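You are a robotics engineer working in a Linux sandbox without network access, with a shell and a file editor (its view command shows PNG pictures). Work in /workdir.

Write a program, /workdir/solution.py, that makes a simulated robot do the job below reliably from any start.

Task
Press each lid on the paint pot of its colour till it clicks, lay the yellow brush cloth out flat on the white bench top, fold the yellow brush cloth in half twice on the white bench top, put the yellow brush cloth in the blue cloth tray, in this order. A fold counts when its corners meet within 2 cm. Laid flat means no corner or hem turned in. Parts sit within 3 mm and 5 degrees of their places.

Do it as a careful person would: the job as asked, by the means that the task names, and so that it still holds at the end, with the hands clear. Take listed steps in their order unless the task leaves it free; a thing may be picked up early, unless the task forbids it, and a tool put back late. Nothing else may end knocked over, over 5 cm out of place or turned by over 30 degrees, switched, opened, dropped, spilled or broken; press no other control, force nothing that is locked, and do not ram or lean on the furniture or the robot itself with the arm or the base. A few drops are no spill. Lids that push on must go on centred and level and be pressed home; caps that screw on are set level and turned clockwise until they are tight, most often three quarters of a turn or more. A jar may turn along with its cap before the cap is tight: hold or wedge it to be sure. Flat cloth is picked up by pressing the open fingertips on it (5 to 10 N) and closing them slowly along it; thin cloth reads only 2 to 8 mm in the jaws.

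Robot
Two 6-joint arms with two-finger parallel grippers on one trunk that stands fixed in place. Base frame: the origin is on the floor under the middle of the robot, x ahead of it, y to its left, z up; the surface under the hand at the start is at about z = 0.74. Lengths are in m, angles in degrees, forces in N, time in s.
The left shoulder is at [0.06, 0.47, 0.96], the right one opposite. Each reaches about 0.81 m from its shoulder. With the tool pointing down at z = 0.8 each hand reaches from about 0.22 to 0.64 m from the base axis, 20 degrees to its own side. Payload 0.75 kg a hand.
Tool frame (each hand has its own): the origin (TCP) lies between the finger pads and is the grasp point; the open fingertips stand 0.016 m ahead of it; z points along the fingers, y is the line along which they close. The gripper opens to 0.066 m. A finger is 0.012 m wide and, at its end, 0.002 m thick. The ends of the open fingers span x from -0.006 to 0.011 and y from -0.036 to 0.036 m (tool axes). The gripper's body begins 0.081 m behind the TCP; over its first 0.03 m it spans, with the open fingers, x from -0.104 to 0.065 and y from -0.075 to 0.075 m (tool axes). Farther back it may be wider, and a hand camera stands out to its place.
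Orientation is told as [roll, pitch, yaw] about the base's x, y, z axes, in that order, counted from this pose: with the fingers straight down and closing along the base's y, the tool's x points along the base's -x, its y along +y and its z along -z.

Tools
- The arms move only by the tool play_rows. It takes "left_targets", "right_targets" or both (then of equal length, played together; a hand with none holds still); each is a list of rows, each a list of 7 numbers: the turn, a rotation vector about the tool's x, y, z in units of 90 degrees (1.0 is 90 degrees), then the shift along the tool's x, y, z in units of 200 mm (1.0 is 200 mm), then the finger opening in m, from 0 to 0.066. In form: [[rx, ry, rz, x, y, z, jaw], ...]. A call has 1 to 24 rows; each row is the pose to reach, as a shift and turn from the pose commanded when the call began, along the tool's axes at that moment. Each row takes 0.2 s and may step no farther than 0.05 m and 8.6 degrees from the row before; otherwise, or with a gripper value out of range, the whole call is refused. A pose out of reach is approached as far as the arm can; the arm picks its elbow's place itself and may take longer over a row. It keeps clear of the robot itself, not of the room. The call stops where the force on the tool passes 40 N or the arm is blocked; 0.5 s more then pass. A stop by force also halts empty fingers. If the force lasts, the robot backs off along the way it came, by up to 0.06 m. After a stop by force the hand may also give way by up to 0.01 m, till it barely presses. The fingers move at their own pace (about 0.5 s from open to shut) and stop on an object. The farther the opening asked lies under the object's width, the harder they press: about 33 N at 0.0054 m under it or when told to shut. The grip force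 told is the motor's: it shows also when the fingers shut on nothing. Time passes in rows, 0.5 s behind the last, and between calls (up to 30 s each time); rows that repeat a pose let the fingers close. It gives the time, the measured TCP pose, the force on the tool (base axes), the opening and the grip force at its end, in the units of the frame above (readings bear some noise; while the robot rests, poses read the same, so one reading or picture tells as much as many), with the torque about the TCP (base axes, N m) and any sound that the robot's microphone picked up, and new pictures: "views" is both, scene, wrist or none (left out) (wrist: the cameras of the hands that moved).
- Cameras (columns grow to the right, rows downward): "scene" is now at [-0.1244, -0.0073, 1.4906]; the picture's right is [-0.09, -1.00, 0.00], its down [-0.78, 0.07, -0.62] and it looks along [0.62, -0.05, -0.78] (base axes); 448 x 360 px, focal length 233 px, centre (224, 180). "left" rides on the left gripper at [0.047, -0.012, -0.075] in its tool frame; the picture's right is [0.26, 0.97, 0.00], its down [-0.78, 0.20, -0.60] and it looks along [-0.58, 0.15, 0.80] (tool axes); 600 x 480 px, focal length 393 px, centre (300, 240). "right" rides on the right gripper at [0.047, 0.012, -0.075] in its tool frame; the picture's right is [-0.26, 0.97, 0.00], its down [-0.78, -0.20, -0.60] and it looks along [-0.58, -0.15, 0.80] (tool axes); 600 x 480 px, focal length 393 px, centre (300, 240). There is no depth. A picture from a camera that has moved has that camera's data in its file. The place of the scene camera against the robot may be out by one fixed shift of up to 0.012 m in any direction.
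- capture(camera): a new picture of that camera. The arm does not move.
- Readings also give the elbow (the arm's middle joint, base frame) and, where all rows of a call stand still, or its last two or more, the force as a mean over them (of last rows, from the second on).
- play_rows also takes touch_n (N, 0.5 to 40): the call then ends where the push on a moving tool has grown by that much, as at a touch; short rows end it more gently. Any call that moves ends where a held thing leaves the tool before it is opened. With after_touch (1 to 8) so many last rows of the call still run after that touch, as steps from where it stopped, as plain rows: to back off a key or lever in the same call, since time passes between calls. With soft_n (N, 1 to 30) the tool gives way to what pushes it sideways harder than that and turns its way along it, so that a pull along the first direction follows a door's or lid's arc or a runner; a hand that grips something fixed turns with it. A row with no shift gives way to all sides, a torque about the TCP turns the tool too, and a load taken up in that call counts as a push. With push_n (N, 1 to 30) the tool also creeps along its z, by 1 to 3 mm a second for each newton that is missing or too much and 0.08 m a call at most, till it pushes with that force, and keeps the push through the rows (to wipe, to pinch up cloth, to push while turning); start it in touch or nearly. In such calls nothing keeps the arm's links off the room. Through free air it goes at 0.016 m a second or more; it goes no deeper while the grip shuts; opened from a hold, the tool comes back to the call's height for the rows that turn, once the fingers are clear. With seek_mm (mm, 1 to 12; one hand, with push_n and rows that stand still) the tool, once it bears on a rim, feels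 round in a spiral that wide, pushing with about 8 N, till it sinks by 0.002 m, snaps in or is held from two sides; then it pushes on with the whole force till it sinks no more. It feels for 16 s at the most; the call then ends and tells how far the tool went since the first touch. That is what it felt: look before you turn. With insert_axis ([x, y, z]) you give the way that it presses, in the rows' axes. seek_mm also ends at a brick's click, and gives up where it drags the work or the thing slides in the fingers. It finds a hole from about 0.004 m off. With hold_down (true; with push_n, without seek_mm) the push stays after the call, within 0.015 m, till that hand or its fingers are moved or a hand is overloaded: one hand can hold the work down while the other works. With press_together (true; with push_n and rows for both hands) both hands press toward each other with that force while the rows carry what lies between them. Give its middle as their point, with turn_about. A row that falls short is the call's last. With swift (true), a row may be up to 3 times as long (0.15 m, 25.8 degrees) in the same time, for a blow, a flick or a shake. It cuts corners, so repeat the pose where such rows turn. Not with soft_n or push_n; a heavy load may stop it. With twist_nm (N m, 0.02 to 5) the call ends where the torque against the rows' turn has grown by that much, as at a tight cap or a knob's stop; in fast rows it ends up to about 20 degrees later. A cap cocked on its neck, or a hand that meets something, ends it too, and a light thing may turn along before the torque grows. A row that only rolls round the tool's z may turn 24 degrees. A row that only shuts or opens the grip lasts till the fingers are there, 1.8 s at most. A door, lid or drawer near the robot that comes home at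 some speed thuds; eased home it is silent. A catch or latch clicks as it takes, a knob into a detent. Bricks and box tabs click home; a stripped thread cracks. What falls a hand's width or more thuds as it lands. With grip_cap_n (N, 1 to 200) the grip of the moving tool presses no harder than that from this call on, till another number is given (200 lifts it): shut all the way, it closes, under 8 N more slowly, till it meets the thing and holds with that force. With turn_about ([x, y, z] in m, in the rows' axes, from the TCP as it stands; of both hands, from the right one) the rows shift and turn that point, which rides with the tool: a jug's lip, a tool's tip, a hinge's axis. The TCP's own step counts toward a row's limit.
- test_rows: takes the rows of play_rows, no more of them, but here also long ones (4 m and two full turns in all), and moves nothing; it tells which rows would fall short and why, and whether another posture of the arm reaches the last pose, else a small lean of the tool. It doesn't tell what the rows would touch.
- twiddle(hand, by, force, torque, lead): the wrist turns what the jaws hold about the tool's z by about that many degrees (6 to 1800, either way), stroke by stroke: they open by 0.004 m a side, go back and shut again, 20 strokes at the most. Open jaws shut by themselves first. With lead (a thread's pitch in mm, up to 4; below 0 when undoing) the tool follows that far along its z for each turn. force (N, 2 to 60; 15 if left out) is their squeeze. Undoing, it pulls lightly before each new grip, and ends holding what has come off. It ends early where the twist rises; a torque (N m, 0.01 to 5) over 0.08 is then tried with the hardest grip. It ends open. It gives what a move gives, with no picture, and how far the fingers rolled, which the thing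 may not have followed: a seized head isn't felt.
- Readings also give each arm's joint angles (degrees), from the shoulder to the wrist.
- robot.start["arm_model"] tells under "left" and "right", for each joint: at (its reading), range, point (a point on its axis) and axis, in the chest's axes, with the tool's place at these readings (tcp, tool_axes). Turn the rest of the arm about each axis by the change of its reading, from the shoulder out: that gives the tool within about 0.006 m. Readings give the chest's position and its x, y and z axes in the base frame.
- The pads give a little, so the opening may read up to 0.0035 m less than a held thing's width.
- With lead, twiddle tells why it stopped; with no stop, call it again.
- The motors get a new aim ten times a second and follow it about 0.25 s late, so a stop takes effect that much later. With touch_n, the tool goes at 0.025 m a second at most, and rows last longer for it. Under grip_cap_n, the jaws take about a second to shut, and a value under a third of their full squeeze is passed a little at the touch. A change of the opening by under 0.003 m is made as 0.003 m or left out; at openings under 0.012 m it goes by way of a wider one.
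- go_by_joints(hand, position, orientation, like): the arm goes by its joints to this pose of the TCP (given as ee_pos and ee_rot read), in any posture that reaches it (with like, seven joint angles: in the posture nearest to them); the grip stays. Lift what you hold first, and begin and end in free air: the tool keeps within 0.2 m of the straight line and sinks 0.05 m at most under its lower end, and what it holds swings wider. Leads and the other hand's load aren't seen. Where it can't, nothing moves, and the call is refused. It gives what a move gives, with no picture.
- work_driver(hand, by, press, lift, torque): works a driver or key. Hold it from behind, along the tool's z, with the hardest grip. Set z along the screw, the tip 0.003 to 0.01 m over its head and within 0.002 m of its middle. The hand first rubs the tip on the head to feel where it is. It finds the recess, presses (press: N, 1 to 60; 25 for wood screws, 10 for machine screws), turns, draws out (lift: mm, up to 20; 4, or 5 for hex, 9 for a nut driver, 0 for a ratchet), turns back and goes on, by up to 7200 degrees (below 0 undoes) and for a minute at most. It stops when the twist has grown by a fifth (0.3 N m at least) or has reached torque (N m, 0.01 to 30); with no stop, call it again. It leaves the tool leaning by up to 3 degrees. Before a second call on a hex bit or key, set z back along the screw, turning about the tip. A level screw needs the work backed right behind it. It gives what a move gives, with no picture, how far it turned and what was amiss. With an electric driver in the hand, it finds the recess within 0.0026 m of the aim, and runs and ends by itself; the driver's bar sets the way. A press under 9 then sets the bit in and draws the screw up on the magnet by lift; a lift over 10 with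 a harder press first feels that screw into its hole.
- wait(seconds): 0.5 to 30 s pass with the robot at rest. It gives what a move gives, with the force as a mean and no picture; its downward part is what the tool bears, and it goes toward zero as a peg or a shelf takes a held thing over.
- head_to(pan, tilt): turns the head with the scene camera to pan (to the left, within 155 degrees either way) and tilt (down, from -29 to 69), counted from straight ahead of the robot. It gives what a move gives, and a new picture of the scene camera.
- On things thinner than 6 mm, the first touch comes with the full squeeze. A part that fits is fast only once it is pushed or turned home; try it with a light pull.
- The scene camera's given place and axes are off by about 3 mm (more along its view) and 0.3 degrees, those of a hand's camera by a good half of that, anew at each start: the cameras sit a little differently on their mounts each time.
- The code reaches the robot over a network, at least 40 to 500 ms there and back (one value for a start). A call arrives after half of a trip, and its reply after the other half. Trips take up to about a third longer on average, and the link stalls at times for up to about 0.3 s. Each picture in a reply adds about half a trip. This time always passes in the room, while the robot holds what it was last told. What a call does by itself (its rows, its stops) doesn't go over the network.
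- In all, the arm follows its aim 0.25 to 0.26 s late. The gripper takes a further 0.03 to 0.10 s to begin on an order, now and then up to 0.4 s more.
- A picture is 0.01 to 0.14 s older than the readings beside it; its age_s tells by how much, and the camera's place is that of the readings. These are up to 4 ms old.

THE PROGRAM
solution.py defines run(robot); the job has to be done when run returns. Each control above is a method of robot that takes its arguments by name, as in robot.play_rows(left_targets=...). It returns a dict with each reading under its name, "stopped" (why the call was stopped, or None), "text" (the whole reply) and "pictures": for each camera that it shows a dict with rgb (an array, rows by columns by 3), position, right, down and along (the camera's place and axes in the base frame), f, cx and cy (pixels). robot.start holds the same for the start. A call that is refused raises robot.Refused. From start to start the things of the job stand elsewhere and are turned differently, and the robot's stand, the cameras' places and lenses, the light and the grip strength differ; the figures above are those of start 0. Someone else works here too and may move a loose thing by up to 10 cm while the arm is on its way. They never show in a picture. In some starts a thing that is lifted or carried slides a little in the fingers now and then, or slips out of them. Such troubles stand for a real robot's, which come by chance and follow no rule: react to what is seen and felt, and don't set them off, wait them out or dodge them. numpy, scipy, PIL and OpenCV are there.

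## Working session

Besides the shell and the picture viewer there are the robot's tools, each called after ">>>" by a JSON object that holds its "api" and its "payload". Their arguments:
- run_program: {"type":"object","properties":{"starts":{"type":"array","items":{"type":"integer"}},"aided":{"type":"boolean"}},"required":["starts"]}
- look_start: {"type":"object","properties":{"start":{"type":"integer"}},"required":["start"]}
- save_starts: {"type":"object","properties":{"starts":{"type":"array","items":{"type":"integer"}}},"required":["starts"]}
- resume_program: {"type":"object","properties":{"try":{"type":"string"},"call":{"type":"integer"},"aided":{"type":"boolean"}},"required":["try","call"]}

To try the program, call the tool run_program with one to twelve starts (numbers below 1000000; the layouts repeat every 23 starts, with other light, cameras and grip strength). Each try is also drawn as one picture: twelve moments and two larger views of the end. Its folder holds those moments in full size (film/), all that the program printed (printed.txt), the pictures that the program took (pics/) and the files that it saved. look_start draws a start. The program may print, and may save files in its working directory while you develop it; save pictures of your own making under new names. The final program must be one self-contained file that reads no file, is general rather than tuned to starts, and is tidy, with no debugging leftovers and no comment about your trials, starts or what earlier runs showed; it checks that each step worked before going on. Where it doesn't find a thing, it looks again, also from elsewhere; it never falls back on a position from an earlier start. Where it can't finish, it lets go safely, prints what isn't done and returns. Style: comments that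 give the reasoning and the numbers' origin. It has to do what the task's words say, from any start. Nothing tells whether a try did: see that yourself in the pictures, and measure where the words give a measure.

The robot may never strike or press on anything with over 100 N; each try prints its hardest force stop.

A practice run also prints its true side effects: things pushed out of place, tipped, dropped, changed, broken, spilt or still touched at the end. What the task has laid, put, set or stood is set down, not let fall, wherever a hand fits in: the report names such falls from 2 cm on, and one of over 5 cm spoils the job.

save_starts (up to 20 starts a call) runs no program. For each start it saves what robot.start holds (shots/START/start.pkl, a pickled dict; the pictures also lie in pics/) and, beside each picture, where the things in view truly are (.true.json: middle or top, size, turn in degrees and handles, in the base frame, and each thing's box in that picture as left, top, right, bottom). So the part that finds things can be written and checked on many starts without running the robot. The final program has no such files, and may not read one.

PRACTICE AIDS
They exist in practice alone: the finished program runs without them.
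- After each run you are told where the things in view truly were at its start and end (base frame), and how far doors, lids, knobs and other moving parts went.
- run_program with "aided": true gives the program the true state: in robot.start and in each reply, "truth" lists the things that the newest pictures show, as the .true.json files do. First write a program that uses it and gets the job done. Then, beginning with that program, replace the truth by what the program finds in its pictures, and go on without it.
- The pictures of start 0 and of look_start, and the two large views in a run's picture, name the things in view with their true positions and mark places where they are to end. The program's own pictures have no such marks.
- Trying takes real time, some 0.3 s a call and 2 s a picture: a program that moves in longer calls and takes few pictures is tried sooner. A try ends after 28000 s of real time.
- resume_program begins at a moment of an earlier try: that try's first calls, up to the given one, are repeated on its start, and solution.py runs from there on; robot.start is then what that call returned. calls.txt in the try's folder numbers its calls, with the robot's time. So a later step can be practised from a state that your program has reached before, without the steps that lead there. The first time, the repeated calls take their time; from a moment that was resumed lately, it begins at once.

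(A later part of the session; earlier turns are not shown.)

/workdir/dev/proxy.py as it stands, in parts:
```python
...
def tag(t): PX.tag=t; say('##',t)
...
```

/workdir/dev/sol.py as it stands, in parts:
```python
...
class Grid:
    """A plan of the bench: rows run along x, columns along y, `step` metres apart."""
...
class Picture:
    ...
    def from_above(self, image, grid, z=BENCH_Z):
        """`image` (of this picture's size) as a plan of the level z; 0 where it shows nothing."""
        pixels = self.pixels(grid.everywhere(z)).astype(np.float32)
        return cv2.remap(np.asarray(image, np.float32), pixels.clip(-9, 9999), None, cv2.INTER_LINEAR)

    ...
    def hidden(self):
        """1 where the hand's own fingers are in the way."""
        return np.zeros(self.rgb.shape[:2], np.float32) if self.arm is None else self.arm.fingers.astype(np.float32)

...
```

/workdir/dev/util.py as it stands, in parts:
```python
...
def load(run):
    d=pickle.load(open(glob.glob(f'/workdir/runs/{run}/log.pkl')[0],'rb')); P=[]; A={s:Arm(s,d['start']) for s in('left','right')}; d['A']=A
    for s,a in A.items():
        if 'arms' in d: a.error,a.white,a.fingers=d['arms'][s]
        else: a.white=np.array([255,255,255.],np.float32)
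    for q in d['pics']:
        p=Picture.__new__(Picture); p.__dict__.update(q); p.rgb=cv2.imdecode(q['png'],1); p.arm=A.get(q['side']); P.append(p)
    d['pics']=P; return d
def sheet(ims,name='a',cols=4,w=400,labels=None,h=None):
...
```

```bash
cd /workdir; cat src/20_calib.py src/50_see.py src/60_unfold.py
```

```text
# ---------------------------------------------------------------- self-calibration
# The readings are some degrees off, too much for a lid or a level pinch. But the errors
# are fixed during a start, and the bench's grain and paint marks show well. So each hand
# looks at the bench from several poses, and the errors are those that make all the
# pictures agree on where each patch of it lies.

GRAIN_GRID = Grid(0.25, 0.98, -0.75, 0.6, 0.0015)
PATCH = 16   # half width of a matched patch, in cells
# For the left hand, mirrored for the right: fingertips, the way the camera looks, outward lean.
# They spread every joint's angle and stay 6 cm above all that lies on the bench.
CALIBRATION_POSES = [((0.38, 0.22, 1.00), -10, 0), ((0.54, 0.34, 0.94), -75, 0), ((0.58, 0.17, 0.96), -125, 25),
                     ((0.50, 0.10, 0.91), -15, 25), ((0.36, 0.06, 1.02), 15, 5), ((0.48, 0.00, 0.95), 60, 20),
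                     ((0.56, 0.12, 0.93), 85, 25), ((0.46, 0.16, 0.90), 10, 0)]


def grain(picture):
    """The bench's fine texture seen from above, and where it can be trusted."""
    colours = blur(picture.balanced(), 1.5)
    plain = (colours.min(2) > 0.4) & (colours.min(2) > 0.8 * colours.max(2))
    # Small coloured spots are paint marks and welcome; anything larger stands on the bench.
    plain = ~grow(shrink(~plain, 3), 10)
    seen = picture.from_above(plain, GRAIN_GRID) > 0.99
    height = picture.position[2] - BENCH_Z
    seen &= norm((GRAIN_GRID.everywhere() - picture.position)[..., :2]) < 2.2 * height
    weight = seen.astype(np.float32)
    light = picture.from_above(blur(np.log(picture.rgb.astype(np.float32) + 5).mean(2), 0.7), GRAIN_GRID) * weight
    fine, coarse = (blur(light, sigma) / blur(weight, sigma).clip(1e-3) for sigma in (0.7, 3))
    return np.tanh((fine - coarse) / 0.02) * weight, shrink(seen, PATCH)


def matching_patches(first, second, reach):
    """Cells of patches in one grain plan and of the same patches in another."""
    (a, a_ok), (b, b_ok) = first, second
    edge = PATCH + reach
    rows, columns = np.nonzero((a_ok & b_ok)[edge:-edge:PATCH, edge:-edge:PATCH])
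    found = []
    for v, u in zip(rows * PATCH + edge, columns * PATCH + edge):
        score = cv2.matchTemplate(b[v - edge:v + edge + 1, u - edge:u + edge + 1],
                                  a[v - PATCH:v + PATCH + 1, u - PATCH:u + PATCH + 1], cv2.TM_CCOEFF_NORMED)
        j, i = np.unravel_index(score.argmax(), score.shape)
        if score[j, i] > 0.45 and 0 < i < 2 * reach and 0 < j < 2 * reach:
            du, dv = (0.5 * (s[0] - s[2]) / min(s[0] - 2 * s[1] + s[2], -1e-6)
                      for s in (score[j, i - 1:i + 2], score[j - 1:j + 2, i]))
            found.append((u, v, u + i - reach + du, v + j - reach + dv))
    if len(found) < 8:
        return None
    found = np.array(found)
    # Two views of a plane differ by a homography; what doesn't follow it is a false match.
    agree = cv2.findHomography(found[:, :2], found[:, 2:], cv2.RANSAC, 1.5)[1]
    if agree is None or agree.sum() < 8:
        return None
    found = found[agree.ravel() > 0]
    return found[::max(1, len(found) // 20)]


def fit_errors(arms, pictures):
    """Set the arms' errors from these pictures. Returns how far (m) the fingertips may
    still be off, judged by the fit's own covariance."""
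    count = len(ERROR_SPREAD)

    def apply(scaled):
        for arm, values in zip(arms, scaled.reshape(-1, count)):
            arm.error = values * ERROR_SPREAD
        for picture in pictures:
            picture.correct(picture.arm.error)

    def misses(scaled):
        apply(scaled)
        gaps = [(a.on_level(in_a) - b.on_level(in_b))[:, :2].ravel() for a, b, in_a, in_b in matches]
        return np.concatenate(gaps + [[]]) / 0.001

    scaled = np.concatenate([arm.error / ERROR_SPREAD for arm in arms])
    information = np.eye(len(scaled))
    # Search 45 mm around at first (7 degrees at 0.35 m), less as the errors shrink.
    for reach in (30, 20, 10, 4):
        plans = [grain(picture) for picture in pictures]
        matches = []
        for (a, plan_a), (b, plan_b) in itertools.combinations(zip(pictures, plans), 2):
            found = matching_patches(plan_a, plan_b, reach)
            if found is not None:
                matches.append((a, b, a.pixels(GRAIN_GRID.points(found[:, :2])),
                                b.pixels(GRAIN_GRID.points(found[:, 2:]))))
        for tolerance in (20, 10, 5, 2, 1, 1) if reach > 10 else (3, 1, 1):
            miss = misses(scaled)
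            slopes = np.array([misses(scaled + 1e-3 * step) - miss for step in np.eye(len(scaled))]).T / 1e-3
            weight = 1 / (1 + (miss / tolerance) ** 2)
            information = slopes.T @ (slopes * weight[:, None]) + np.eye(len(scaled))
            scaled = scaled - np.linalg.solve(information, slopes.T @ (weight * miss) + scaled)
        apply(scaled)
    spread = np.sqrt(np.diag(np.linalg.inv(information))).reshape(-1, count) * ERROR_SPREAD
    return 0.2 * spread[:, 3:5].max()   # the wrist's two leaning joints, over the hand's 0.2 m


def learn_camera(arm, pictures):
    """The fingers are what stays dark in all pictures; white is the bench where it isn't burnt out."""
    arm.fingers = grow(np.percentile([picture.balanced().max(2) for picture in pictures], 75, axis=0) < 0.5, 5)
    pixels = np.concatenate([picture.rgb[::4, ::4].reshape(-1, 3) for picture in pictures]).astype(np.float32)
    pixels = pixels[(pixels.min(1) > 110) & (pixels.max(1) < 250)]
    arm.white = 255 * np.median(pixels / pixels.max(1, keepdims=True), axis=0)


def park(rig, arm):
    """Take an empty hand up and back to its own side, out of the way of the other and of the cameras."""
    rig.rise(arm, 0.9)
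    rig.swing(arm, [0.32, 0.42 * arm.sign, 1.02], tool_axes())


def calibrate(rig):
    pictures = []
    for arm in rig.arms:
        rig.swing(arm, [0.32, 0.42 * arm.sign, 1.02], tool_axes())
    # If the bench shows too little (glare), look again from poses a little to the side.
    for aside in (0.0, 0.03, -0.03):
        for arm in rig.arms:
            for (x, y, z), yaw, tilt in CALIBRATION_POSES:
                position = np.array([x - abs(aside), arm.sign * (y + aside), z])
                axes = tool_axes(arm.sign * (yaw + 400 * aside), tilt, arm.outward(position))
                try:
                    rig.swing(arm, position, axes)
                except Setback:
                    continue
                rig.wait()
                pictures.append(rig.look(arm))
            park(rig, arm)
        if fit_errors(rig.arms, pictures) < 0.0015:
            for arm in rig.arms:
                learn_camera(arm, [picture for picture in pictures if picture.arm is arm])
            return pictures
    raise Setback("the hand cameras don't show enough of the bench to tell where the hands are")


# ---------------------------------------------------------------- seeing the cloth and the room for it

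PLAN = Grid(0.16, 0.86, -0.8, 0.6, 0.002)
CLOTH_LEVEL = BENCH_Z + 0.002
CAMERA = np.array([0.047, 0.0, -0.075 - TIP])   # a hand camera from the fingertips, in tool axes


def yellowness(colours):
    """0.5 to 0.6 on the cloth, 0.3 on its sheen, 0.1 to 0.27 on wood, 0 on the bench."""
    return (colours[..., :2].min(-1) - colours[..., 2]) / (colours.max(-1) + 0.03)


def blueness(colours):
    return (colours[..., 2] - colours[..., 0]) / (colours.max(-1) + 0.08)


def largest(mask):
    labels, count = ndimage.label(mask)
    return labels == 1 + np.bincount(labels.ravel())[1:].argmax() if count else mask


def cloth_pixels(picture):
    """Where a picture shows cloth, and where the black robot hides what is behind.
    Red's lead over blue is 0.3 to 0.75 of it on the cloth, and about 0.2 on wood. Green lies
    0.66 to 1 of the way from blue to red on the cloth, 0.6 on wood and 0.5 on cork."""
    red, green, blue = blur(picture.tinted(), 1.0).transpose(2, 0, 1)
    hue = (green - blue) / np.maximum(red - blue, 0.01)
    cloth = (red - blue > 0.28 * (red + 0.05)) & (hue > 0.63) & (hue < 1.2) & (picture.hidden() < 0.5)
    cloth = shrink(grow(shrink(cloth, 1), 3), 2)
    dark = np.maximum(np.maximum(red, green), blue) < 0.2
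    return cloth, (picture.hidden() > 0.5) | (grow(shrink(dark, 3), 6) & ~cloth)


def cloth_plan(pictures, level=CLOTH_LEVEL):
    """On the plan: where all the pictures that see a place show cloth, and what they see."""
    cloth, seen = np.ones(PLAN.shape, bool), np.zeros(PLAN.shape, bool)
    for picture in pictures:
        yellow, hidden = cloth_pixels(picture)
        shows = picture.from_above(~hidden, PLAN, level) > 0.99
        cloth &= ~shows | (picture.from_above(yellow, PLAN, level) > 0.5)
        seen |= shows
    return cloth & seen, seen


def spots(mask):
    return PLAN.points(np.argwhere(mask)[:, ::-1])


def tip_of(points, direction):
    """The end of these points in a direction, and the way from there into the cloth."""
    reach = points @ direction
    tip = points[reach > reach.max() - 0.002].mean(0)
    return tip, unit(points[norm(points - tip) < 0.05].mean(0) - tip)


def vote(pictures, test, level, skip_cloth=True):
    """On the plan at this level, the share of the pictures in which test(colours) holds."""
    yes, seen = 0.0, 0.0
    for picture in pictures:
        cloth, hidden = cloth_pixels(picture)
        shows = picture.from_above(~hidden & ~grow(cloth, 4), PLAN, level) > 0.99
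        shows &= unit(PLAN.everywhere(level) - picture.position)[..., 2] < -0.45
        yes = yes + shows * picture.from_above(test(blur(picture.balanced(), 1.0)), PLAN, level)
        seen = seen + shows
    return yes / np.maximum(seen, 1)


def box_round(mask):
    """Corners (x, y, z) of the smallest rectangle round the largest patch; None if that is small."""
    patch = largest(grow(shrink(mask, 4), 4))
    if patch.sum() * PLAN.step ** 2 < 0.005:
        return None
    return PLAN.points(cv2.boxPoints(cv2.minAreaRect(np.argwhere(patch)[:, ::-1].astype(np.float32))))


def filled(corners):
    cells = np.round(PLAN.cells(corners)).astype(np.int32)
    return cv2.fillPoly(np.zeros(PLAN.shape, np.uint8), [cells], 1) > 0


# ---------------------------------------------------------------- taking hold of the cloth

LONG, SHORT = 0.40, 0.30   # the cloth's sides
TAIL_LEVEL = 0.89          # a level hand at this height clears the pots
HANG = np.array([0.45, -0.03, 1.37])   # both hands reach under this, and the cloth hangs free
OVER_ALL = 0.83
HANDS_APART = 0.025


def facing(arm, point, lean=0.0, aside=0.0):
    """Tool axes with fingers and camera turned outward, toward `point`."""
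    way = arm.outward(point) + aside
    return tool_axes(way, lean, way)


def on_bench(point, axes, level=BENCH_Z):
    """Fingertip position at which the lowest edge of the leaning fingertips touches `point`."""
    edge = np.interp(-axes[2, 0], [-0.1, 0.1], [-0.006, 0.011])
    return at_height(point, level + 0.001) - edge * axes[:, 0]


def grips(arm, point, yaws):
    """The poses for pinching at `point`, the most upright first. The hand leans only about
    its closing line, so that both fingertips touch."""
    for lean, yaw in itertools.product((0, 5, 10, -10, 15, -15, 20, -20, 25, 30, 35, 40, 45), yaws):
        axes = tool_axes(yaw, lean, yaw)
        if arm.can(on_bench(point, axes), axes):
            yield on_bench(point, axes), axes


def viewpoint(position, axes):
    """From this pose the place of a grip shows above the fingertips."""
    return position - 0.15 * axes[:, 2] + 0.05 * axes[:, 0], axes


def free_grip(rig, arm, point):
    """A pose for pinching at `point` that can be come at without touching the other hand."""
    other = rig.other(arm).aimed
    for position, axes in grips(arm, point, arm.outward(point) + np.array([0, 20, -20, 40, -40, 60, -60, 90, -90])):
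        way = [(position + up * UP, axes) for up in (0, 0.05, 0.1)] + [viewpoint(position, axes)]
        if min(gap(pose, other) for pose in way) > HANDS_APART + 0.01:
            return position, axes
    raise Setback("the cloth is out of reach")


def holding(arm):
    """Shut on nothing the jaws read 0; one layer reads 1.1 mm or more."""
    return arm.jaw == 0 and arm.width > 0.0005


def still_held(*arms):
    if not all(map(holding, arms)):
        raise Setback("the cloth isn't in the fingers")


def pinch(rig, holds, opening, force=7.0):
    """Press the open fingertips on the cloth and shut them slowly; holds is {arm: (position, axes)}."""
    for arm, (position, axes) in holds.items():
        rig.travel(arm, position + 0.02 * UP, axes, OVER_ALL, opening)
    rig.settle(*holds)
    rig.move({arm: [Way(position), Way(push=-force * UP)] for arm, (position, _) in holds.items()}, speed=0.04)
    rig.move({arm: [Way(jaw=0.0)] for arm in holds}, speed=0.04)
    rig.move({arm: [Way(push=0 * UP), Way(position + 0.012 * UP)] for arm, (position, _) in holds.items()}, speed=0.05)


def lowest_ray(picture):
    """The ray to the lowest point of the hanging cloth, or None if that is hidden."""
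    pixels = np.argwhere(largest(cloth_pixels(picture)[0]))[:, ::-1]
    if len(pixels) < 300:
        return None
    rays = unit(picture.rays(pixels))
    lowest = rays[:, 2] < rays[:, 2].min() + 0.004
    u, v = pixels[lowest].mean(0).round().astype(int)
    if grow(np.pad(picture.hidden(), 1, constant_values=1), 5)[v + 1, u + 1]:
        return None
    return unit(rays[lowest].mean(0))


def tail_view(arm, tail, aside):
    """The pose from which the camera, under the fingers, is level with `tail`."""
    aside *= -arm.sign
    return tail - 0.19 * heading(arm.outward(tail) + aside), facing(arm, tail, 68, aside)


def sight_tail(rig, arm):
    """The line from this hand's camera to the cloth's lowest point, if that shows."""
    picture = rig.look(arm)
    ray = lowest_ray(picture)
    return [] if ray is None else [(picture.position, ray)]


def meeting_point(lines, top):
    """Where the lines of sight meet; if they don't tell, straight under `top`."""
    if not lines:
        raise Setback("the hanging cloth isn't seen")
    across = [np.eye(3) - np.outer(ray, ray) for _, ray in lines] + [0.002 * np.diag([1, 1, 0])]
    through = [origin for origin, _ in lines] + [top]
    return np.linalg.solve(sum(across), sum(a @ p for a, p in zip(across, through)))


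def hang(rig, arm, height):
    position = at_height(HANG, height)
    rig.go(arm, position, facing(arm, position), speed=0.2)


def take_tail(rig, holder, deeper):
    """With the other hand, grip the lowest point of the cloth that hangs from `holder`.
    Returns how far that is from the holder's fingertips."""
    arm = rig.other(holder)
    tail = meeting_point(sight_tail(rig, arm), holder.position)
    hang(rig, holder, min(HANG[2], holder.position[2] + TAIL_LEVEL - tail[2]))
    tail[2] = TAIL_LEVEL
    lines = []
    for aside in (28, 0):
        rig.go(arm, *tail_view(arm, tail, aside))
        lines += sight_tail(rig, arm)
    tail = meeting_point(lines, holder.position)
    length = norm(tail - holder.position)
    if tail[2] < TAIL_LEVEL - 0.035:
        raise Setback("the cloth hangs too low")
    # Fingers that come from the side push the cloth away, so it is lowered in between them.
    way = heading(arm.outward(tail))
    under = tail - 0.022 * UP + 0.028 * way
    rig.move({arm: [Way(under - 0.12 * way, facing(arm, tail, 80), OPEN), Way(under)]})
    rig.shift(holder, -(0.044 + deeper) * UP, speed=0.1)
    rig.move({arm: [Way(jaw=0.02)]})
    rig.go(arm, jaw=0.0, speed=0.05)
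    return length


def hold_diagonal(rig, holder, lane):
    """From a hold anywhere on the cloth to two opposite corners: the lowest point of a hanging
    cloth is a corner, and the lowest under a corner is the opposite one. Returns their distance."""
    rig.rise(holder, 1.0)
    hang(rig, holder, HANG[2] - 0.1)
    misses = 0
    for _ in range(8):
        still_held(holder)
        arm = rig.other(holder)
        view = tail_view(arm, at_height(HANG, TAIL_LEVEL + 0.025), 0)
        if misses:
            rig.go(arm, *view, OPEN)
        else:   # the wrist has to bend the other way, which it can only by its joints
            rig.swing(arm, *view)
            rig.wait()
        length = take_tail(rig, holder, 0.01 * min(misses, 3))
        if not holding(arm):
            misses += 1
            rig.go(arm, arm.aimed[0] - 0.1 * heading(arm.outward(HANG)), jaw=OPEN)
            continue
        # Side by side and up. Cloth that falls on the pots snags there, so it is let go of high up.
        places = {hand: np.array([HANG[0], lane + hand.sign * 0.105, 1.03]) for hand in rig.arms}
        rig.move({arm: [Way(places[arm])], holder: [Way(places[holder] + 0.1 * UP, facing(holder, places[holder]))]}, 0.2)
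        rig.swing(arm, places[arm] + 0.12 * UP, facing(arm, places[arm], 20))
        if length > LONG + 0.015:
            return length
        rig.move({hand: [Way(places[hand] + 0.3 * UP, facing(hand, places[hand]))] for hand in rig.arms}, 0.2)
        rig.go(holder, jaw=OPEN)
        rig.move({holder: [Way([0.36, 0.3 * holder.sign, 1.2], tool_axes())], arm: [Way(HANG, facing(arm, HANG))]})
        park(rig, holder)
        holder, misses = arm, 0
    raise Setback("no two opposite corners were found")


def corner_hold(rig, arm, tip, inward, inset=0.036):
    """Look at the corner near `tip` from close by; returns the pose for pinching it."""
    rig.travel(arm, *viewpoint(*free_grip(rig, arm, tip + inset * inward)), OVER_ALL, OPEN)
    points = spots(cloth_plan([rig.look(arm)])[0])
    points = points[norm(points - tip) < 0.07]
    if len(points) < 100:
        raise Setback("a corner isn't where it was")
    tip, inward = tip_of(points, -inward)
    return free_grip(rig, arm, tip + inset * inward)


def abreast(rig, yaw, *stations, **options):
    """Lead the hands side by side through stations of (middle, distance apart along y),
    each turned by `yaw` toward the other."""
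    rig.move({arm: [Way(np.array(middle) + [0, arm.sign * apart / 2, 0], tool_axes(-arm.sign * yaw))
                    for middle, apart in stations] for arm in rig.arms}, **options)


def hold_short_side(rig, length, lane):
    """From the diagonal to the two ends of a short side. The other two corners hang from the
    stretched diagonal as flaps; each shares a short side with the hand that is nearer to it."""
    slack, taut = (([0.4, lane, 1.06], length - give) for give in (0.2, -0.02))
    abreast(rig, 70, taut)
    abreast(rig, 70, slack, taut, slack, taut, speed=0.7, swift=True)   # shakes the flaps out
    abreast(rig, 70, ([0.25, lane, 1.01], length), ([0.47, lane, 0.84], length - 0.01))
    still_held(*rig.arms)
    tip, inward = tip_of(spots(largest(cloth_plan([rig.look()])[0])), heading(170))
    arm = max(rig.arms, key=lambda arm: norm(arm.position - tip))
    keeper = rig.other(arm)
    rig.move({arm: [Way(jaw=OPEN), Way(arm.aimed[0] + 0.08 * UP)], keeper: [Way(), Way(axes=tool_axes(-keeper.sign * 20))]})
    for _ in range(3):
        pinch(rig, {arm: corner_hold(rig, arm, tip, inward)}, 0.044)
        if holding(arm):
            break
    still_held(*rig.arms)
```

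```bash
cd /workdir; cat src/70_flat.py dev/xc.py dev/xd.py dev/x15.py dev/proxy.py dev/cache.py dev/util.py dev/sm build.sh | cut -c1-260
```

```text
# ---------------------------------------------------------------- laying the cloth flat

NEAR_EDGE = 0.25


class Outline:
    """The cloth as it lies, from above."""

    def __init__(self, pictures):
        self.mask = largest(cloth_plan(pictures)[0])
        self.points = spots(self.mask)
        if len(self.points) < 500:
            raise Setback("the cloth isn't seen")
        self.area = len(self.points) * PLAN.step ** 2
        box = cv2.boxPoints(cv2.minAreaRect(self.points[:, :2].astype(np.float32)))
        self.yaw = wrap(bearing(box[1] - box[0]), 90)
        self.ahead, self.across = heading(self.yaw), heading(self.yaw + 90)
        self.size = np.array([np.ptp(self.points @ way) for way in (self.ahead, self.across)]) + PLAN.step

    def corner(self, end, side):
        """The near (end -1) or far (1) corner on the right (side -1) or left (1), and how blunt it is:
        the cloth within 25 mm of its tip, as a multiple of what a right angle has."""
        outward = unit(end * self.ahead + side * self.across)
        tip = tip_of(self.points, outward)[0] + 0.002 * outward
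        depth = (tip - self.points) @ outward
        return tip, (depth < 0.025).sum() * (PLAN.step / 0.025) ** 2

    def covers(self, point, margin=0.0):
        return PLAN.read(ndimage.distance_transform_edt(self.mask) * PLAN.step, np.array([point]))[0] > margin


def look_at_cloth(rig, lane):
    """Each hand's fingers hide a part that the other sees."""
    rig.move({arm: [Way(at_height(arm.aimed[0], max(arm.aimed[0][2], 0.9)), jaw=OPEN)] for arm in rig.arms})
    for arm in rig.arms:
        rig.swing(arm, [0.44, lane + arm.sign * 0.29, 1.0], tool_axes(-arm.sign * 90))
    rig.wait()
    return Outline([rig.look(arm) for arm in rig.arms])


GATHER = 0.036   # so much of the edge goes into a pinch
MARGIN = np.array([0.005, 0.008])   # the outer fingertip from the corner: along the held edge, and inward


def edge_grip(arm, point, along):
    """The most upright pose that closes along `along` at `point`."""
    yaw = wrap(bearing(along) + 90, 180)
    for pose in grips(arm, point, [yaw]):
        return pose
    raise Setback("a corner is out of reach")


STYLE = dict(force=7.0, step=0.006, inner=1)


def pinch_ends(rig, ends, gather):
    """ends is {arm: (place of the inner fingertip, way from there to the corner)}. The inner finger
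    stands still and the outer one brings the corner to it, so the rest of the cloth stays as it lies."""
    start = {arm: edge_grip(arm, point + way * gather / 2, way) for arm, (point, way) in ends.items()}
    draw = {arm: -way * gather / 2 * STYLE["inner"] for arm, (_, way) in ends.items()}
    rig.move({arm: [Way(at_height(position, OVER_ALL), axes, gather), Way(position + 0.015 * UP)]
              for arm, (position, axes) in start.items()})
    rig.settle(*ends)
    rig.move({arm: [Way(start[arm][0]), Way(push=-STYLE["force"] * UP)] for arm in ends}, speed=0.04)
    shares = np.linspace(0, 1, int(np.ceil(gather / STYLE["step"])) + 1)[1:]
    rig.move({arm: [Way(start[arm][0] + share * draw[arm], jaw=gather * (1 - share)) for share in shares] for arm in ends})
    rig.move({arm: [Way(push=0 * UP), Way(start[arm][0] + draw[arm] + 0.03 * UP)] for arm in ends}, speed=0.06)


def release_ends(rig, ends, gather, force=3.0):
    """The reverse of pinch_ends: the outer finger draws the corner out again."""
    shut = {arm: edge_grip(arm, point, way) for arm, (point, way) in ends.items()}
    rig.move({arm: [Way(*shut[arm]), Way(push=-force * UP), Way(shut[arm][0] + way * gather / 2, jaw=gather),
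                    Way(push=0 * UP), Way(shut[arm][0] + way * gather / 2 + 0.03 * UP)]
              for arm, (_, way) in ends.items()}, speed=0.04)
    rig.move({arm: [Way(at_height(arm.aimed[0], 0.9), tool_axes(), OPEN)] for arm in ends})


def end_holds(outline, end):
    """Where to pinch the two corners of the near or far end."""
    tips = {side: outline.corner(end, side)[0] for side in (1, -1)}
    along = unit(tips[1] - tips[-1])
    inward = -end * np.cross(along, UP)
    holds = {}
    for side, tip in tips.items():
        for deeper in np.arange(0, 0.04, 0.002):
            outer = tip - side * along * (MARGIN[0] + deeper) + inward * (MARGIN[1] + deeper)
            if all(outline.covers(outer - side * along * share * GATHER, 0.003) for share in (0.4, 1)):
                break
        holds[side] = (outer - side * along * GATHER, side * along)
    return holds


def descent(start, end, height, shares):
    """Points of a path for laying hanging cloth. It bulges (a superellipse of power 1.4) so that
    the cloth stays taut, but less than the catenary at which the laid part would slide."""
    return [at_height(start + (end - start) * max(1 - share ** 1.4, 0) ** (1 / 1.4), BENCH_Z + share * height) for share in shares]


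def hang_out(rig, lane, apart):
    """Lift the held end till the cloth hangs free."""
    abreast(rig, 0, ([0.33, lane, 1.0], apart), ([0.33, lane, 1.19], apart), speed=0.2)
    still_held(*rig.arms)


def turn_round(rig, lane, apart):
    """Lay the cloth with the held end away from the robot."""
    hang_out(rig, lane, apart)
    path = descent(np.array([0.22, lane, 0]), np.array([0.65, lane, 0]), LONG, (1.05, 1, 0.9, 0.7, 0.5, 0.35))
    abreast(rig, 0, (path[0], apart))
    rig.wait(1)
    abreast(rig, 0, *[(point, apart) for point in path[1:]], ([0.58, lane, 0.77], apart))
    rig.move({arm: [Way(jaw=0.04), Way(arm.aimed[0] + [-0.03, 0, 0.1])] for arm in rig.arms})


def near_ends(rig, lane, apart, x):
    return {arm: (np.array([x, lane + arm.sign * apart / 2, BENCH_Z]), heading(90 * arm.sign)) for arm in rig.arms}


def lay_out(rig, lane, apart, gather):
    """Lay the cloth from far to near."""
    hang_out(rig, lane, apart)
    ends = near_ends(rig, lane, apart, NEAR_EDGE + MARGIN[1])
    path = descent(np.array([0.675, lane, 0]), np.array([NEAR_EDGE + MARGIN[1], lane, 0]), LONG, (1.05, 1, 0.9, 0.7, 0.5, 0.3, 0.15, 0.05))
    abreast(rig, 0, (path[0], apart))
    rig.wait(1)
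    abreast(rig, 0, *[(point, apart) for point in path[1:]])
    still_held(*rig.arms)
    release_ends(rig, ends, gather)
def cloth(): return PX.truth['yellow brush cloth']
def own(): return np.array(cloth()['own_corners'])
def st(t):
    tag(t); RIG[0].look(); c=cloth(); o=own()
    say(t,'own',o,'open',c['lies_open'],'top',c['top_z'],'w',[a.width for a in RIG[0].arms],'d',[norm(o-a.position).round(3) for a in RIG[0].arms])
trace('take_tail hold_diagonal hold_short_side')
def outl(rig,y,t):
    tag(t); o=look_at_cloth(rig,y); st(t)
    say('outline area %.3f'%(o.area/.12),o.size,o.yaw,[(o.corner(e,s)[0][:2].round(3),round(o.corner(e,s)[1],2)) for e in(-1,1) for s in(1,-1)]); return o
def peek(rig,t):
    tag(t)
    for a in rig.arms: rig.look(a)
def drop(rig):
    try:
        h=[a for a in rig.arms if holding(a)]
        if len(h)==2: abreast(rig,0,([.5,-.08,1.0],.2),([.53,-.08,.85],.2))
        elif h: rig.rise(rig.other(h[0]),.95); park(rig,rig.other(h[0])); rig.go(h[0],[.5,-.08,1.0],facing(h[0],[.5,-.08,1.0])); rig.go(h[0],[.52,-.08,.83])
    except Setback as e: say('setback1',e)
    for a in rig.arms:
        try: rig.go(a,jaw=OPEN); park(rig,a)
        except Setback as e: say('setback2',e)
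def unfold(rig,y):
    for k in range(3):
        try:
            arm=rig.right; rig.look(); p=np.array(cloth()['centre']); p[1]-=.02
            pinch(rig,{arm:free_grip(rig,arm,p)},.05); say('w',arm.width)
            L=hold_diagonal(rig,arm,y); st('diag')
            hold_short_side(rig,L,y); st('pinched')
            turn_round(rig,y,.24); break
        except Setback as e:
            say('setback',e); drop(rig)
_rel=release_ends
def release_ends(rig,*a,**k):
    peek(rig,'prerel'); st('prerel'); _rel(rig,*a,**k)
T=[('F',.036,.005,.01,7,.003,0),('I',.036,.005,.01,4,.006,0),('M',.04,-.01,.01,7,.006,0),('D',.05,.005,.01,4,.006,0),('C',.05,.005,.01,7,.003,0),('E',.05,.005,.01,12,.006,0),
   ('J',.05,.005,.01,7,.006,1),('L',.066,.005,.008,7,.006,0),('B',.066,.005,.008,7,.006,1),('A',.066,.005,.02,7,.006,0)]
def main(robot):
    global GATHER
    rig=Rig(robot); quick_calibrate(rig); st('start'); y=-.08
    unfold(rig,y); k=int(abs(rig.robot.start['left_joint angles'][0])*10)%5; o=None; lays=0
    for n in range(12):
        if PX.t>560: break
        if o is None: o=outl(rig,y,'laid%d'%n)
        name,GATHER,MARGIN[0],MARGIN[1],STYLE['force'],STYLE['step'],STYLE['inner']=T[k%10]; k+=1
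        try:
            h=end_holds(o,-1); ends={a:h[a.sign] for a in rig.arms}; b=[o.corner(-1,s)[1] for s in(1,-1)]
            pinch_ends(rig,ends,GATHER); peek(rig,'pinch'+name); say('TRIAL',name,'blunt',b,'w',[a.width*1000 for a in rig.arms])
            if not all(map(holding,rig.arms)):
                if any(map(holding,rig.arms)): _rel(rig,{a:(p+w*GATHER/2*(1-STYLE['inner']),w) for a,(p,w) in ends.items() if holding(a)},GATHER); o=None
                continue
            apart=min(SHORT-2*(GATHER*(1+STYLE['inner'])/2+MARGIN[0])-GATHER*(1-STYLE['inner']),norm(h[1][0]-h[-1][0])+.02)
            o=None
            if max(b)>1.7: turn_round(rig,y,apart)
            else: lay_out(rig,y,apart,GATHER)
        except Setback as e:
            say('setback',e); drop(rig); o=None
    outl(rig,y,'last')


# ==== development only
import pickle, time, builtins, traceback, os
class Proxy:
    def __init__(s,robot):
        s._r=robot; s.start=robot.start; s.Refused=robot.Refused; s.log=[('start',{},dict(robot.start))]; s.truth={}; s.t0=time.time(); s.n=0; s.states={}
        s._note(robot.start)
    def _note(s,r):
        s.t=r.get('t',getattr(s,'t',0))
        for t in r.get('truth') or []: s.truth[t['name']]=t
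    def __getattr__(s,name):
        def call(**kw):
            s.n+=1
            if RIG: s.states[s.n-1]={a.side:(a.aim,a.command,a.jaw,a.push) for a in RIG[0].arms}
            r=getattr(s._r,name)(**kw); s._note(r); d=dict(r)
            if d.get('pictures'): d['pictures']={c:{k:v for k,v in p.items() if k!='rgb'} for c,p in d['pictures'].items()}
            s.log.append((name,kw,d))
            if 'left_ee_pos' in r:
                extra=[x for x in r['text'].split('\n') if not x.startswith(('left','right','t:','chest','head pan','stops so far'))]
                if extra: say('   >>',' | '.join(extra)[:200])
            return r
        return call
LOG=open('log.txt','w'); PX=None; PICS=[]; NOTES=[]
def fmt(a):
    if isinstance(a,np.ndarray): return np.array2string(a,precision=4,suppress_small=True,max_line_width=200).replace('\n','')
    if isinstance(a,(float,np.floating)): return '%.4g'%a
    if isinstance(a,(list,tuple)): return '['+', '.join(fmt(x) for x in a)+']'
    return str(a)
def say(*a): print('[%d %.0f/%.0f]'%(PX.n,PX.t,time.time()-PX.t0),*map(fmt,a),file=LOG,flush=True)
_look=Rig.look
def _look2(s,arm=None):
    p=_look(s,arm); p.n=PX.n; p.truth={t['name']:t for t in PX.log[-1][2].get('truth') or []}; p.tag=getattr(PX,'__dict__').get('tag',''); PICS.append(p); return p
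Rig.look=_look2
def tag(t): PX.tag=t; say('##',t)
def dump():
    if RIG: PX.states[PX.n]={a.side:(a.aim,a.command,a.jaw,a.push) for a in RIG[0].arms}
    out=[]
    for p in PICS:
        d={k:v for k,v in p.__dict__.items() if k in('focal','centre','told','position','axes','joints','width','tip','tool','n','truth','tag')}
        d['png']=cv2.imencode('.png',p.rgb)[1]; d['side']=p.arm.side if p.arm else 'scene'; out.append(d)
    st={k:v for k,v in PX.start.items() if k!='pictures'}
    pickle.dump(dict(pics=out,calls=PX.log[1:],states=PX.states,n0=PX.__dict__.get('n0',0),start=st,notes=NOTES,arms={a.side:(a.error,a.white,a.fingers) for a in RIG[0].arms} if RIG else None),open('log.pkl','wb'))
RIG=[]
_init=Rig.__init__
def _init2(s,r): _init(s,r); RIG.append(s)
Rig.__init__=_init2
def run(robot):
    global PX
    PX=Proxy(robot)
    try: main(PX)
    except Exception: say(traceback.format_exc()); print(traceback.format_exc().strip().split("\n")[-1][-90:])
    finally: say('end'); dump()

def resumed(robot):
    """Rig for a resumed try; STATES comes from dev/mkstate.py. None when the try begins afresh."""
    if robot.start.get('t',1)==0: return None
    import base64,zlib
    r=robot._r.wait(seconds=.5); S=pickle.loads(zlib.decompress(base64.b85decode(STATES)))
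    s=min(S,key=lambda s:abs(s['t']-r['t'])+1000*norm(np.array(s['pos'])-np.r_[r['left_ee_pos'],r['right_ee_pos']]))
    robot.start=s['start']; robot.n=s['n']+1; robot.n0=s['n']+1; rig=Rig(robot); rig.take(r); robot._note(r)
    for a in rig.arms:
        a.error,a.white,a.fingers=s['arms'][a.side]
        if s['state']: a.aim,a.command,a.jaw,a.push=s['state'][a.side]
        else: a.aim=a.q.copy(); rig.swing(a,a.position,a.axes)
    say('resumed',s['run'],s['n']); return rig
CAL=b'c%1Cr3%n#nbujQ52OP!y99Km{L_3Pgt{Ox@1YdQtSGdAuS6z{ZipmPh1yOXlEBGMYVwT;jSMf1KBqpq{NFEv^Q9}})@_|N_m`{zb#8_&gpYJh59c7&P?!4=9`gYZ+(=)wT=l5f|)6@N*?&|6@J>6B+$wAk={P1$A7gy9bt={?4<#Tr}A6?(HFt_P*y|{H@?rz8SW1%#Rg}F2527j=d-r9@n7UrHYoM&#+Xv%4a4gc73+Q6ACzOb_&(&A?&!?zZ

def quick_calibrate(rig):
    import base64,zlib
    C=pickle.loads(zlib.decompress(base64.b85decode(CAL))); s=rig.robot.start
    me=np.array(s['left_joint angles']+s['right_joint angles'])
    name,(key,arms)=min(C.items(),key=lambda kv:norm(np.array(kv[1][0])-me))
    if norm(np.array(key)-me)>0.25: return calibrate(rig)
    say('cached',name); PX.name=name
    for a in rig.arms:
        a.error,a.white,m=arms[a.side]; a.fingers=np.unpackbits(m).reshape(480,600)>0
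    for a in rig.arms: rig.swing(a,[0.32,0.42*a.sign,1.02],tool_axes())
import pickle,numpy as np,cv2,glob
from sol import *
np.set_printoptions(suppress=True,linewidth=200,precision=4)
class FakeArm:
    def __init__(s,side): s.side=side; s.sign=1 if side=='left' else -1
def load(run):
    d=pickle.load(open(glob.glob(f'/workdir/runs/{run}/log.pkl')[0],'rb')); P=[]; A={s:Arm(s,d['start']) for s in('left','right')}; d['A']=A
    for s,a in A.items():
        if 'arms' in d: a.error,a.white,a.fingers=d['arms'][s]
        else: a.white=np.array([255,255,255.],np.float32)
    for q in d['pics']:
        p=Picture.__new__(Picture); p.__dict__.update(q); p.rgb=cv2.imdecode(q['png'],1); p.arm=A.get(q['side']); P.append(p)
    d['pics']=P; return d
def sheet(ims,name='a',cols=4,w=400,labels=None,h=None):
    T=[]; h=h or int(w*ims[0].shape[0]/ims[0].shape[1])
    for k,im in enumerate(ims):
        if im.dtype==bool: im=im*255
        im=np.clip(im,0,255).astype(np.uint8)
        if im.ndim==2: im=np.dstack([im]*3)
        im=np.ascontiguousarray(im[:,:,::-1])
        im=cv2.resize(im,(w,h),interpolation=cv2.INTER_AREA if w<im.shape[1] else cv2.INTER_CUBIC)
        cv2.putText(im,str(labels[k] if labels else k),(4,16),0,0.5,(0,0,255),2); T.append(im)
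    while len(T)%cols: T.append(T[0]*0)
    cv2.imwrite(f'/workdir/dev/{name}.png',np.vstack([np.hstack(T[i:i+cols]) for i in range(0,len(T),cols)]))
def show(runs,cols=4,w=400,f=lambda p:True,name='a'):
    P=[p for r in runs.split() for p in load(r)['pics'] if p.tag and f(p)]
    sheet([p.rgb[90:290,100:350] if p.side=='scene' else p.rgb for p in P],name,cols,w,[f'{p.n} {p.tag}' for p in P])
#!/bin/bash
# sm RUN starts... : one-line summaries
r=$1; shift; for s in "$@"; do echo "== $s"; /workdir/dev/lg ${r}_start$s "${RE:-own|etback|take_tail|TRIAL|bad|>>}" 400 | sed -E 's/own \[\[.*\]\] open/open/; s/ d \[\[.*//; s/take_tail ->/tail/; s/; the commanded pose.*//; s/stopped in row//;s/the held thing
#!/bin/bash
# build.sh final | build.sh dev/xN.py [more files]
cd /workdir
if [ "$1" = final ]; then cat src/*.py > solution.py; else cat src/*.py dev/proxy.py dev/state.py "$@" > solution.py; fi
cat src/*.py > dev/sol.py; python3 -m py_compile solution.py; date
```

```bash
cd /workdir; python3 -c "
import json
d=json.load(open('shots/0/pics/000_scene.true.json')) if __import__('os').path.exists('shots/0/pics/000_scene.true.json') else None
import glob
print(glob.glob('shots/0/*')+glob.glob('shots/0/pics/*'))
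print(json.dumps(d)[:5000])
"; ls runs | tail -20; ls runs/023_start2; cat runs/023_start2/printed.txt | tail -20
```

```text
['shots/0/start.pkl', 'shots/0/pics', 'shots/0/pics/000_scene.png', 'shots/0/pics/000_left.json', 'shots/0/pics/000_left.png', 'shots/0/pics/000_scene.json', 'shots/0/pics/000_scene.true.json', 'shots/0/pics/000_right.true.json', 'shots/0/pics/000_right.png', 'shots/0/pics/000_left.true.json', 'shots/0/pics/000_right.json']
{"time_s": 0.0, "things": [{"name": "paint pot strip", "centre": [0.441, 0.382, 0.765], "size": [0.232, 0.05, 0.034], "yaw": -73.0, "tilt": 4, "foot_top_z": [0.74, 0.791], "box": [79, 175, 143, 207]}, {"name": "blue pot lid", "centre": [0.354, 0.2, 0.754], "size": [0.046, 0.046, 0.011], "yaw": 95.0, "tilt": 0, "foot_top_z": [0.749, 0.76], "box": [151, 201, 164, 213]}, {"name": "green pot lid", "centre": [0.365, 0.109, 0.754], "size": [0.046, 0.046, 0.011], "yaw": -119.0, "tilt": 0, "foot_top_z": [0.749, 0.76], "box": [176, 196, 189, 208]}, {"name": "red pot lid", "centre": [0.316, 0.373, 0.751], "size": [0.046, 0.046, 0.011], "yaw": 53.0, "tilt": 16, "foot_top_z": [0.737, 0.765], "box": [100, 214, 114, 227]}, {"name": "black pot lid", "centre": [0.347, 0.267, 0.754], "size": [0.046, 0.046, 0.011], "yaw": 95.0, "tilt": 0, "foot_top_z": [0.749, 0.76], "box": [131, 204, 145, 216]}, {"name": "yellow brush cloth", "centre": [0.495, -0.048, 0.763], "corners": [[0.397, -0.015, 0.764], [0.417, -0.129, 0.741], [0.566, -0.107, 0.763], [0.587, 0.026, 0.747]], "top_z": 0.812, "own_corners": [[0.417, -0.129, 0.741], [0.49, -0.067, 0.741], [0.587, 0.026, 0.747], [0.415, -0.086, 0.757]], "lies_open": 0.22, "box": [197, 152, 243, 192]}, {"name": "white bench top", "top": [0.6, -0.23, 0.74], "size": [1.26, 0.779], "yaw": -90.0}, {"name": "cloth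 tray", "top": [0.457, -0.447, 0.744], "size": [0.224, 0.284], "yaw": -116.0}, {"name": "paint pot board", "centre": [0.395, 0.238, 0.744], "size": [0.26, 0.17, 0.009], "yaw": -85.0, "tilt": 0, "foot_top_z": [0.74, 0.749], "box": [111, 177, 185, 225]}]}
019_start22
020_start16
020_start2
020_start22
021_start0
021_start14
021_start15
021_start2
021_start22
021_start8
022_start0
022_start14
022_start15
022_start2
022_start22
023_start0
023_start14
023_start15
023_start2
023_start22
calls.txt
film
film.png
log.pkl
log.txt
pics
printed.txt
solution.py
```

View /workdir/start0/pics/000_scene.png

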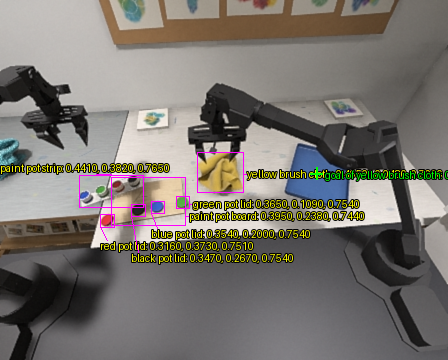

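```bash
cd /workdir/dev; python3 -c "
from util import *
for r in ['023_start2','023_start14','023_start22']:
    d=load(r); print(r,[(p.n,p.tag,p.side) for p in d['pics'] if p.tag.startswith(('laid','last')) and p.side=='scene'])
ims=[];lab=[]
for r in ['023_start2','023_start14']:
    d=load(r)
    P=[p for p in d['pics'] if p.tag.startswith(('laid','last'))]
    for i in range(0,len(P)-2,3):
        a,b,s=P[i:i+3]
        G=Grid(.18,.8,-.32,.16,.001)
        im=[np.dstack([p.from_above(p.rgb[...,k],G,.742) for k in range(3)]) for p in (a,b)]
        h=[p.from_above(1-p.hidden(),G,.742) for p in(a,b)]
        w=np.linspace(0,1,G.shape[1])[None,:]
        wa=h[0]*(w+.01)**4; wb=h[1]*(1.01-w)**4
        m=(im[0]*wa[...,None]+im[1]*wb[...,None])/(wa+wb+1e-9)[...,None]
        ims.append(m[::-1,::-1]); lab.append(r[-7:]+a.tag+' %.2f'%s.truth['yellow brush cloth']['lies_open'])
sheet(ims,'a',5,330,lab)
"
```

```text
023_start2 [(87, 'laid0', 'scene'), (105, 'laid1', 'scene'), (131, 'laid2', 'scene'), (157, 'laid3', 'scene'), (184, 'laid4', 'scene'), (204, 'laid5', 'scene'), (215, 'laid6', 'scene'), (226, 'laid7', 'scene'), (237, 'laid8', 'scene'), (248, 'laid9', 'scene'), (259, 'laid10', 'scene'), (270, 'laid11', 'scene'), (281, 'last', 'scene')]
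023_start14 [(71, 'laid0', 'scene'), (108, 'laid3', 'scene'), (134, 'laid4', 'scene'), (161, 'laid5', 'scene'), (181, 'laid6', 'scene'), (192, 'laid7', 'scene'), (203, 'laid8', 'scene'), (229, 'laid9', 'scene'), (250, 'laid10', 'scene'), (268, 'last', 'scene')]
023_start22 [(169, 'laid0', 'scene'), (197, 'laid1', 'scene'), (218, 'laid2', 'scene'), (237, 'laid3', 'scene'), (260, 'laid4', 'scene'), (271, 'laid5', 'scene'), (282, 'last', 'scene')]
```

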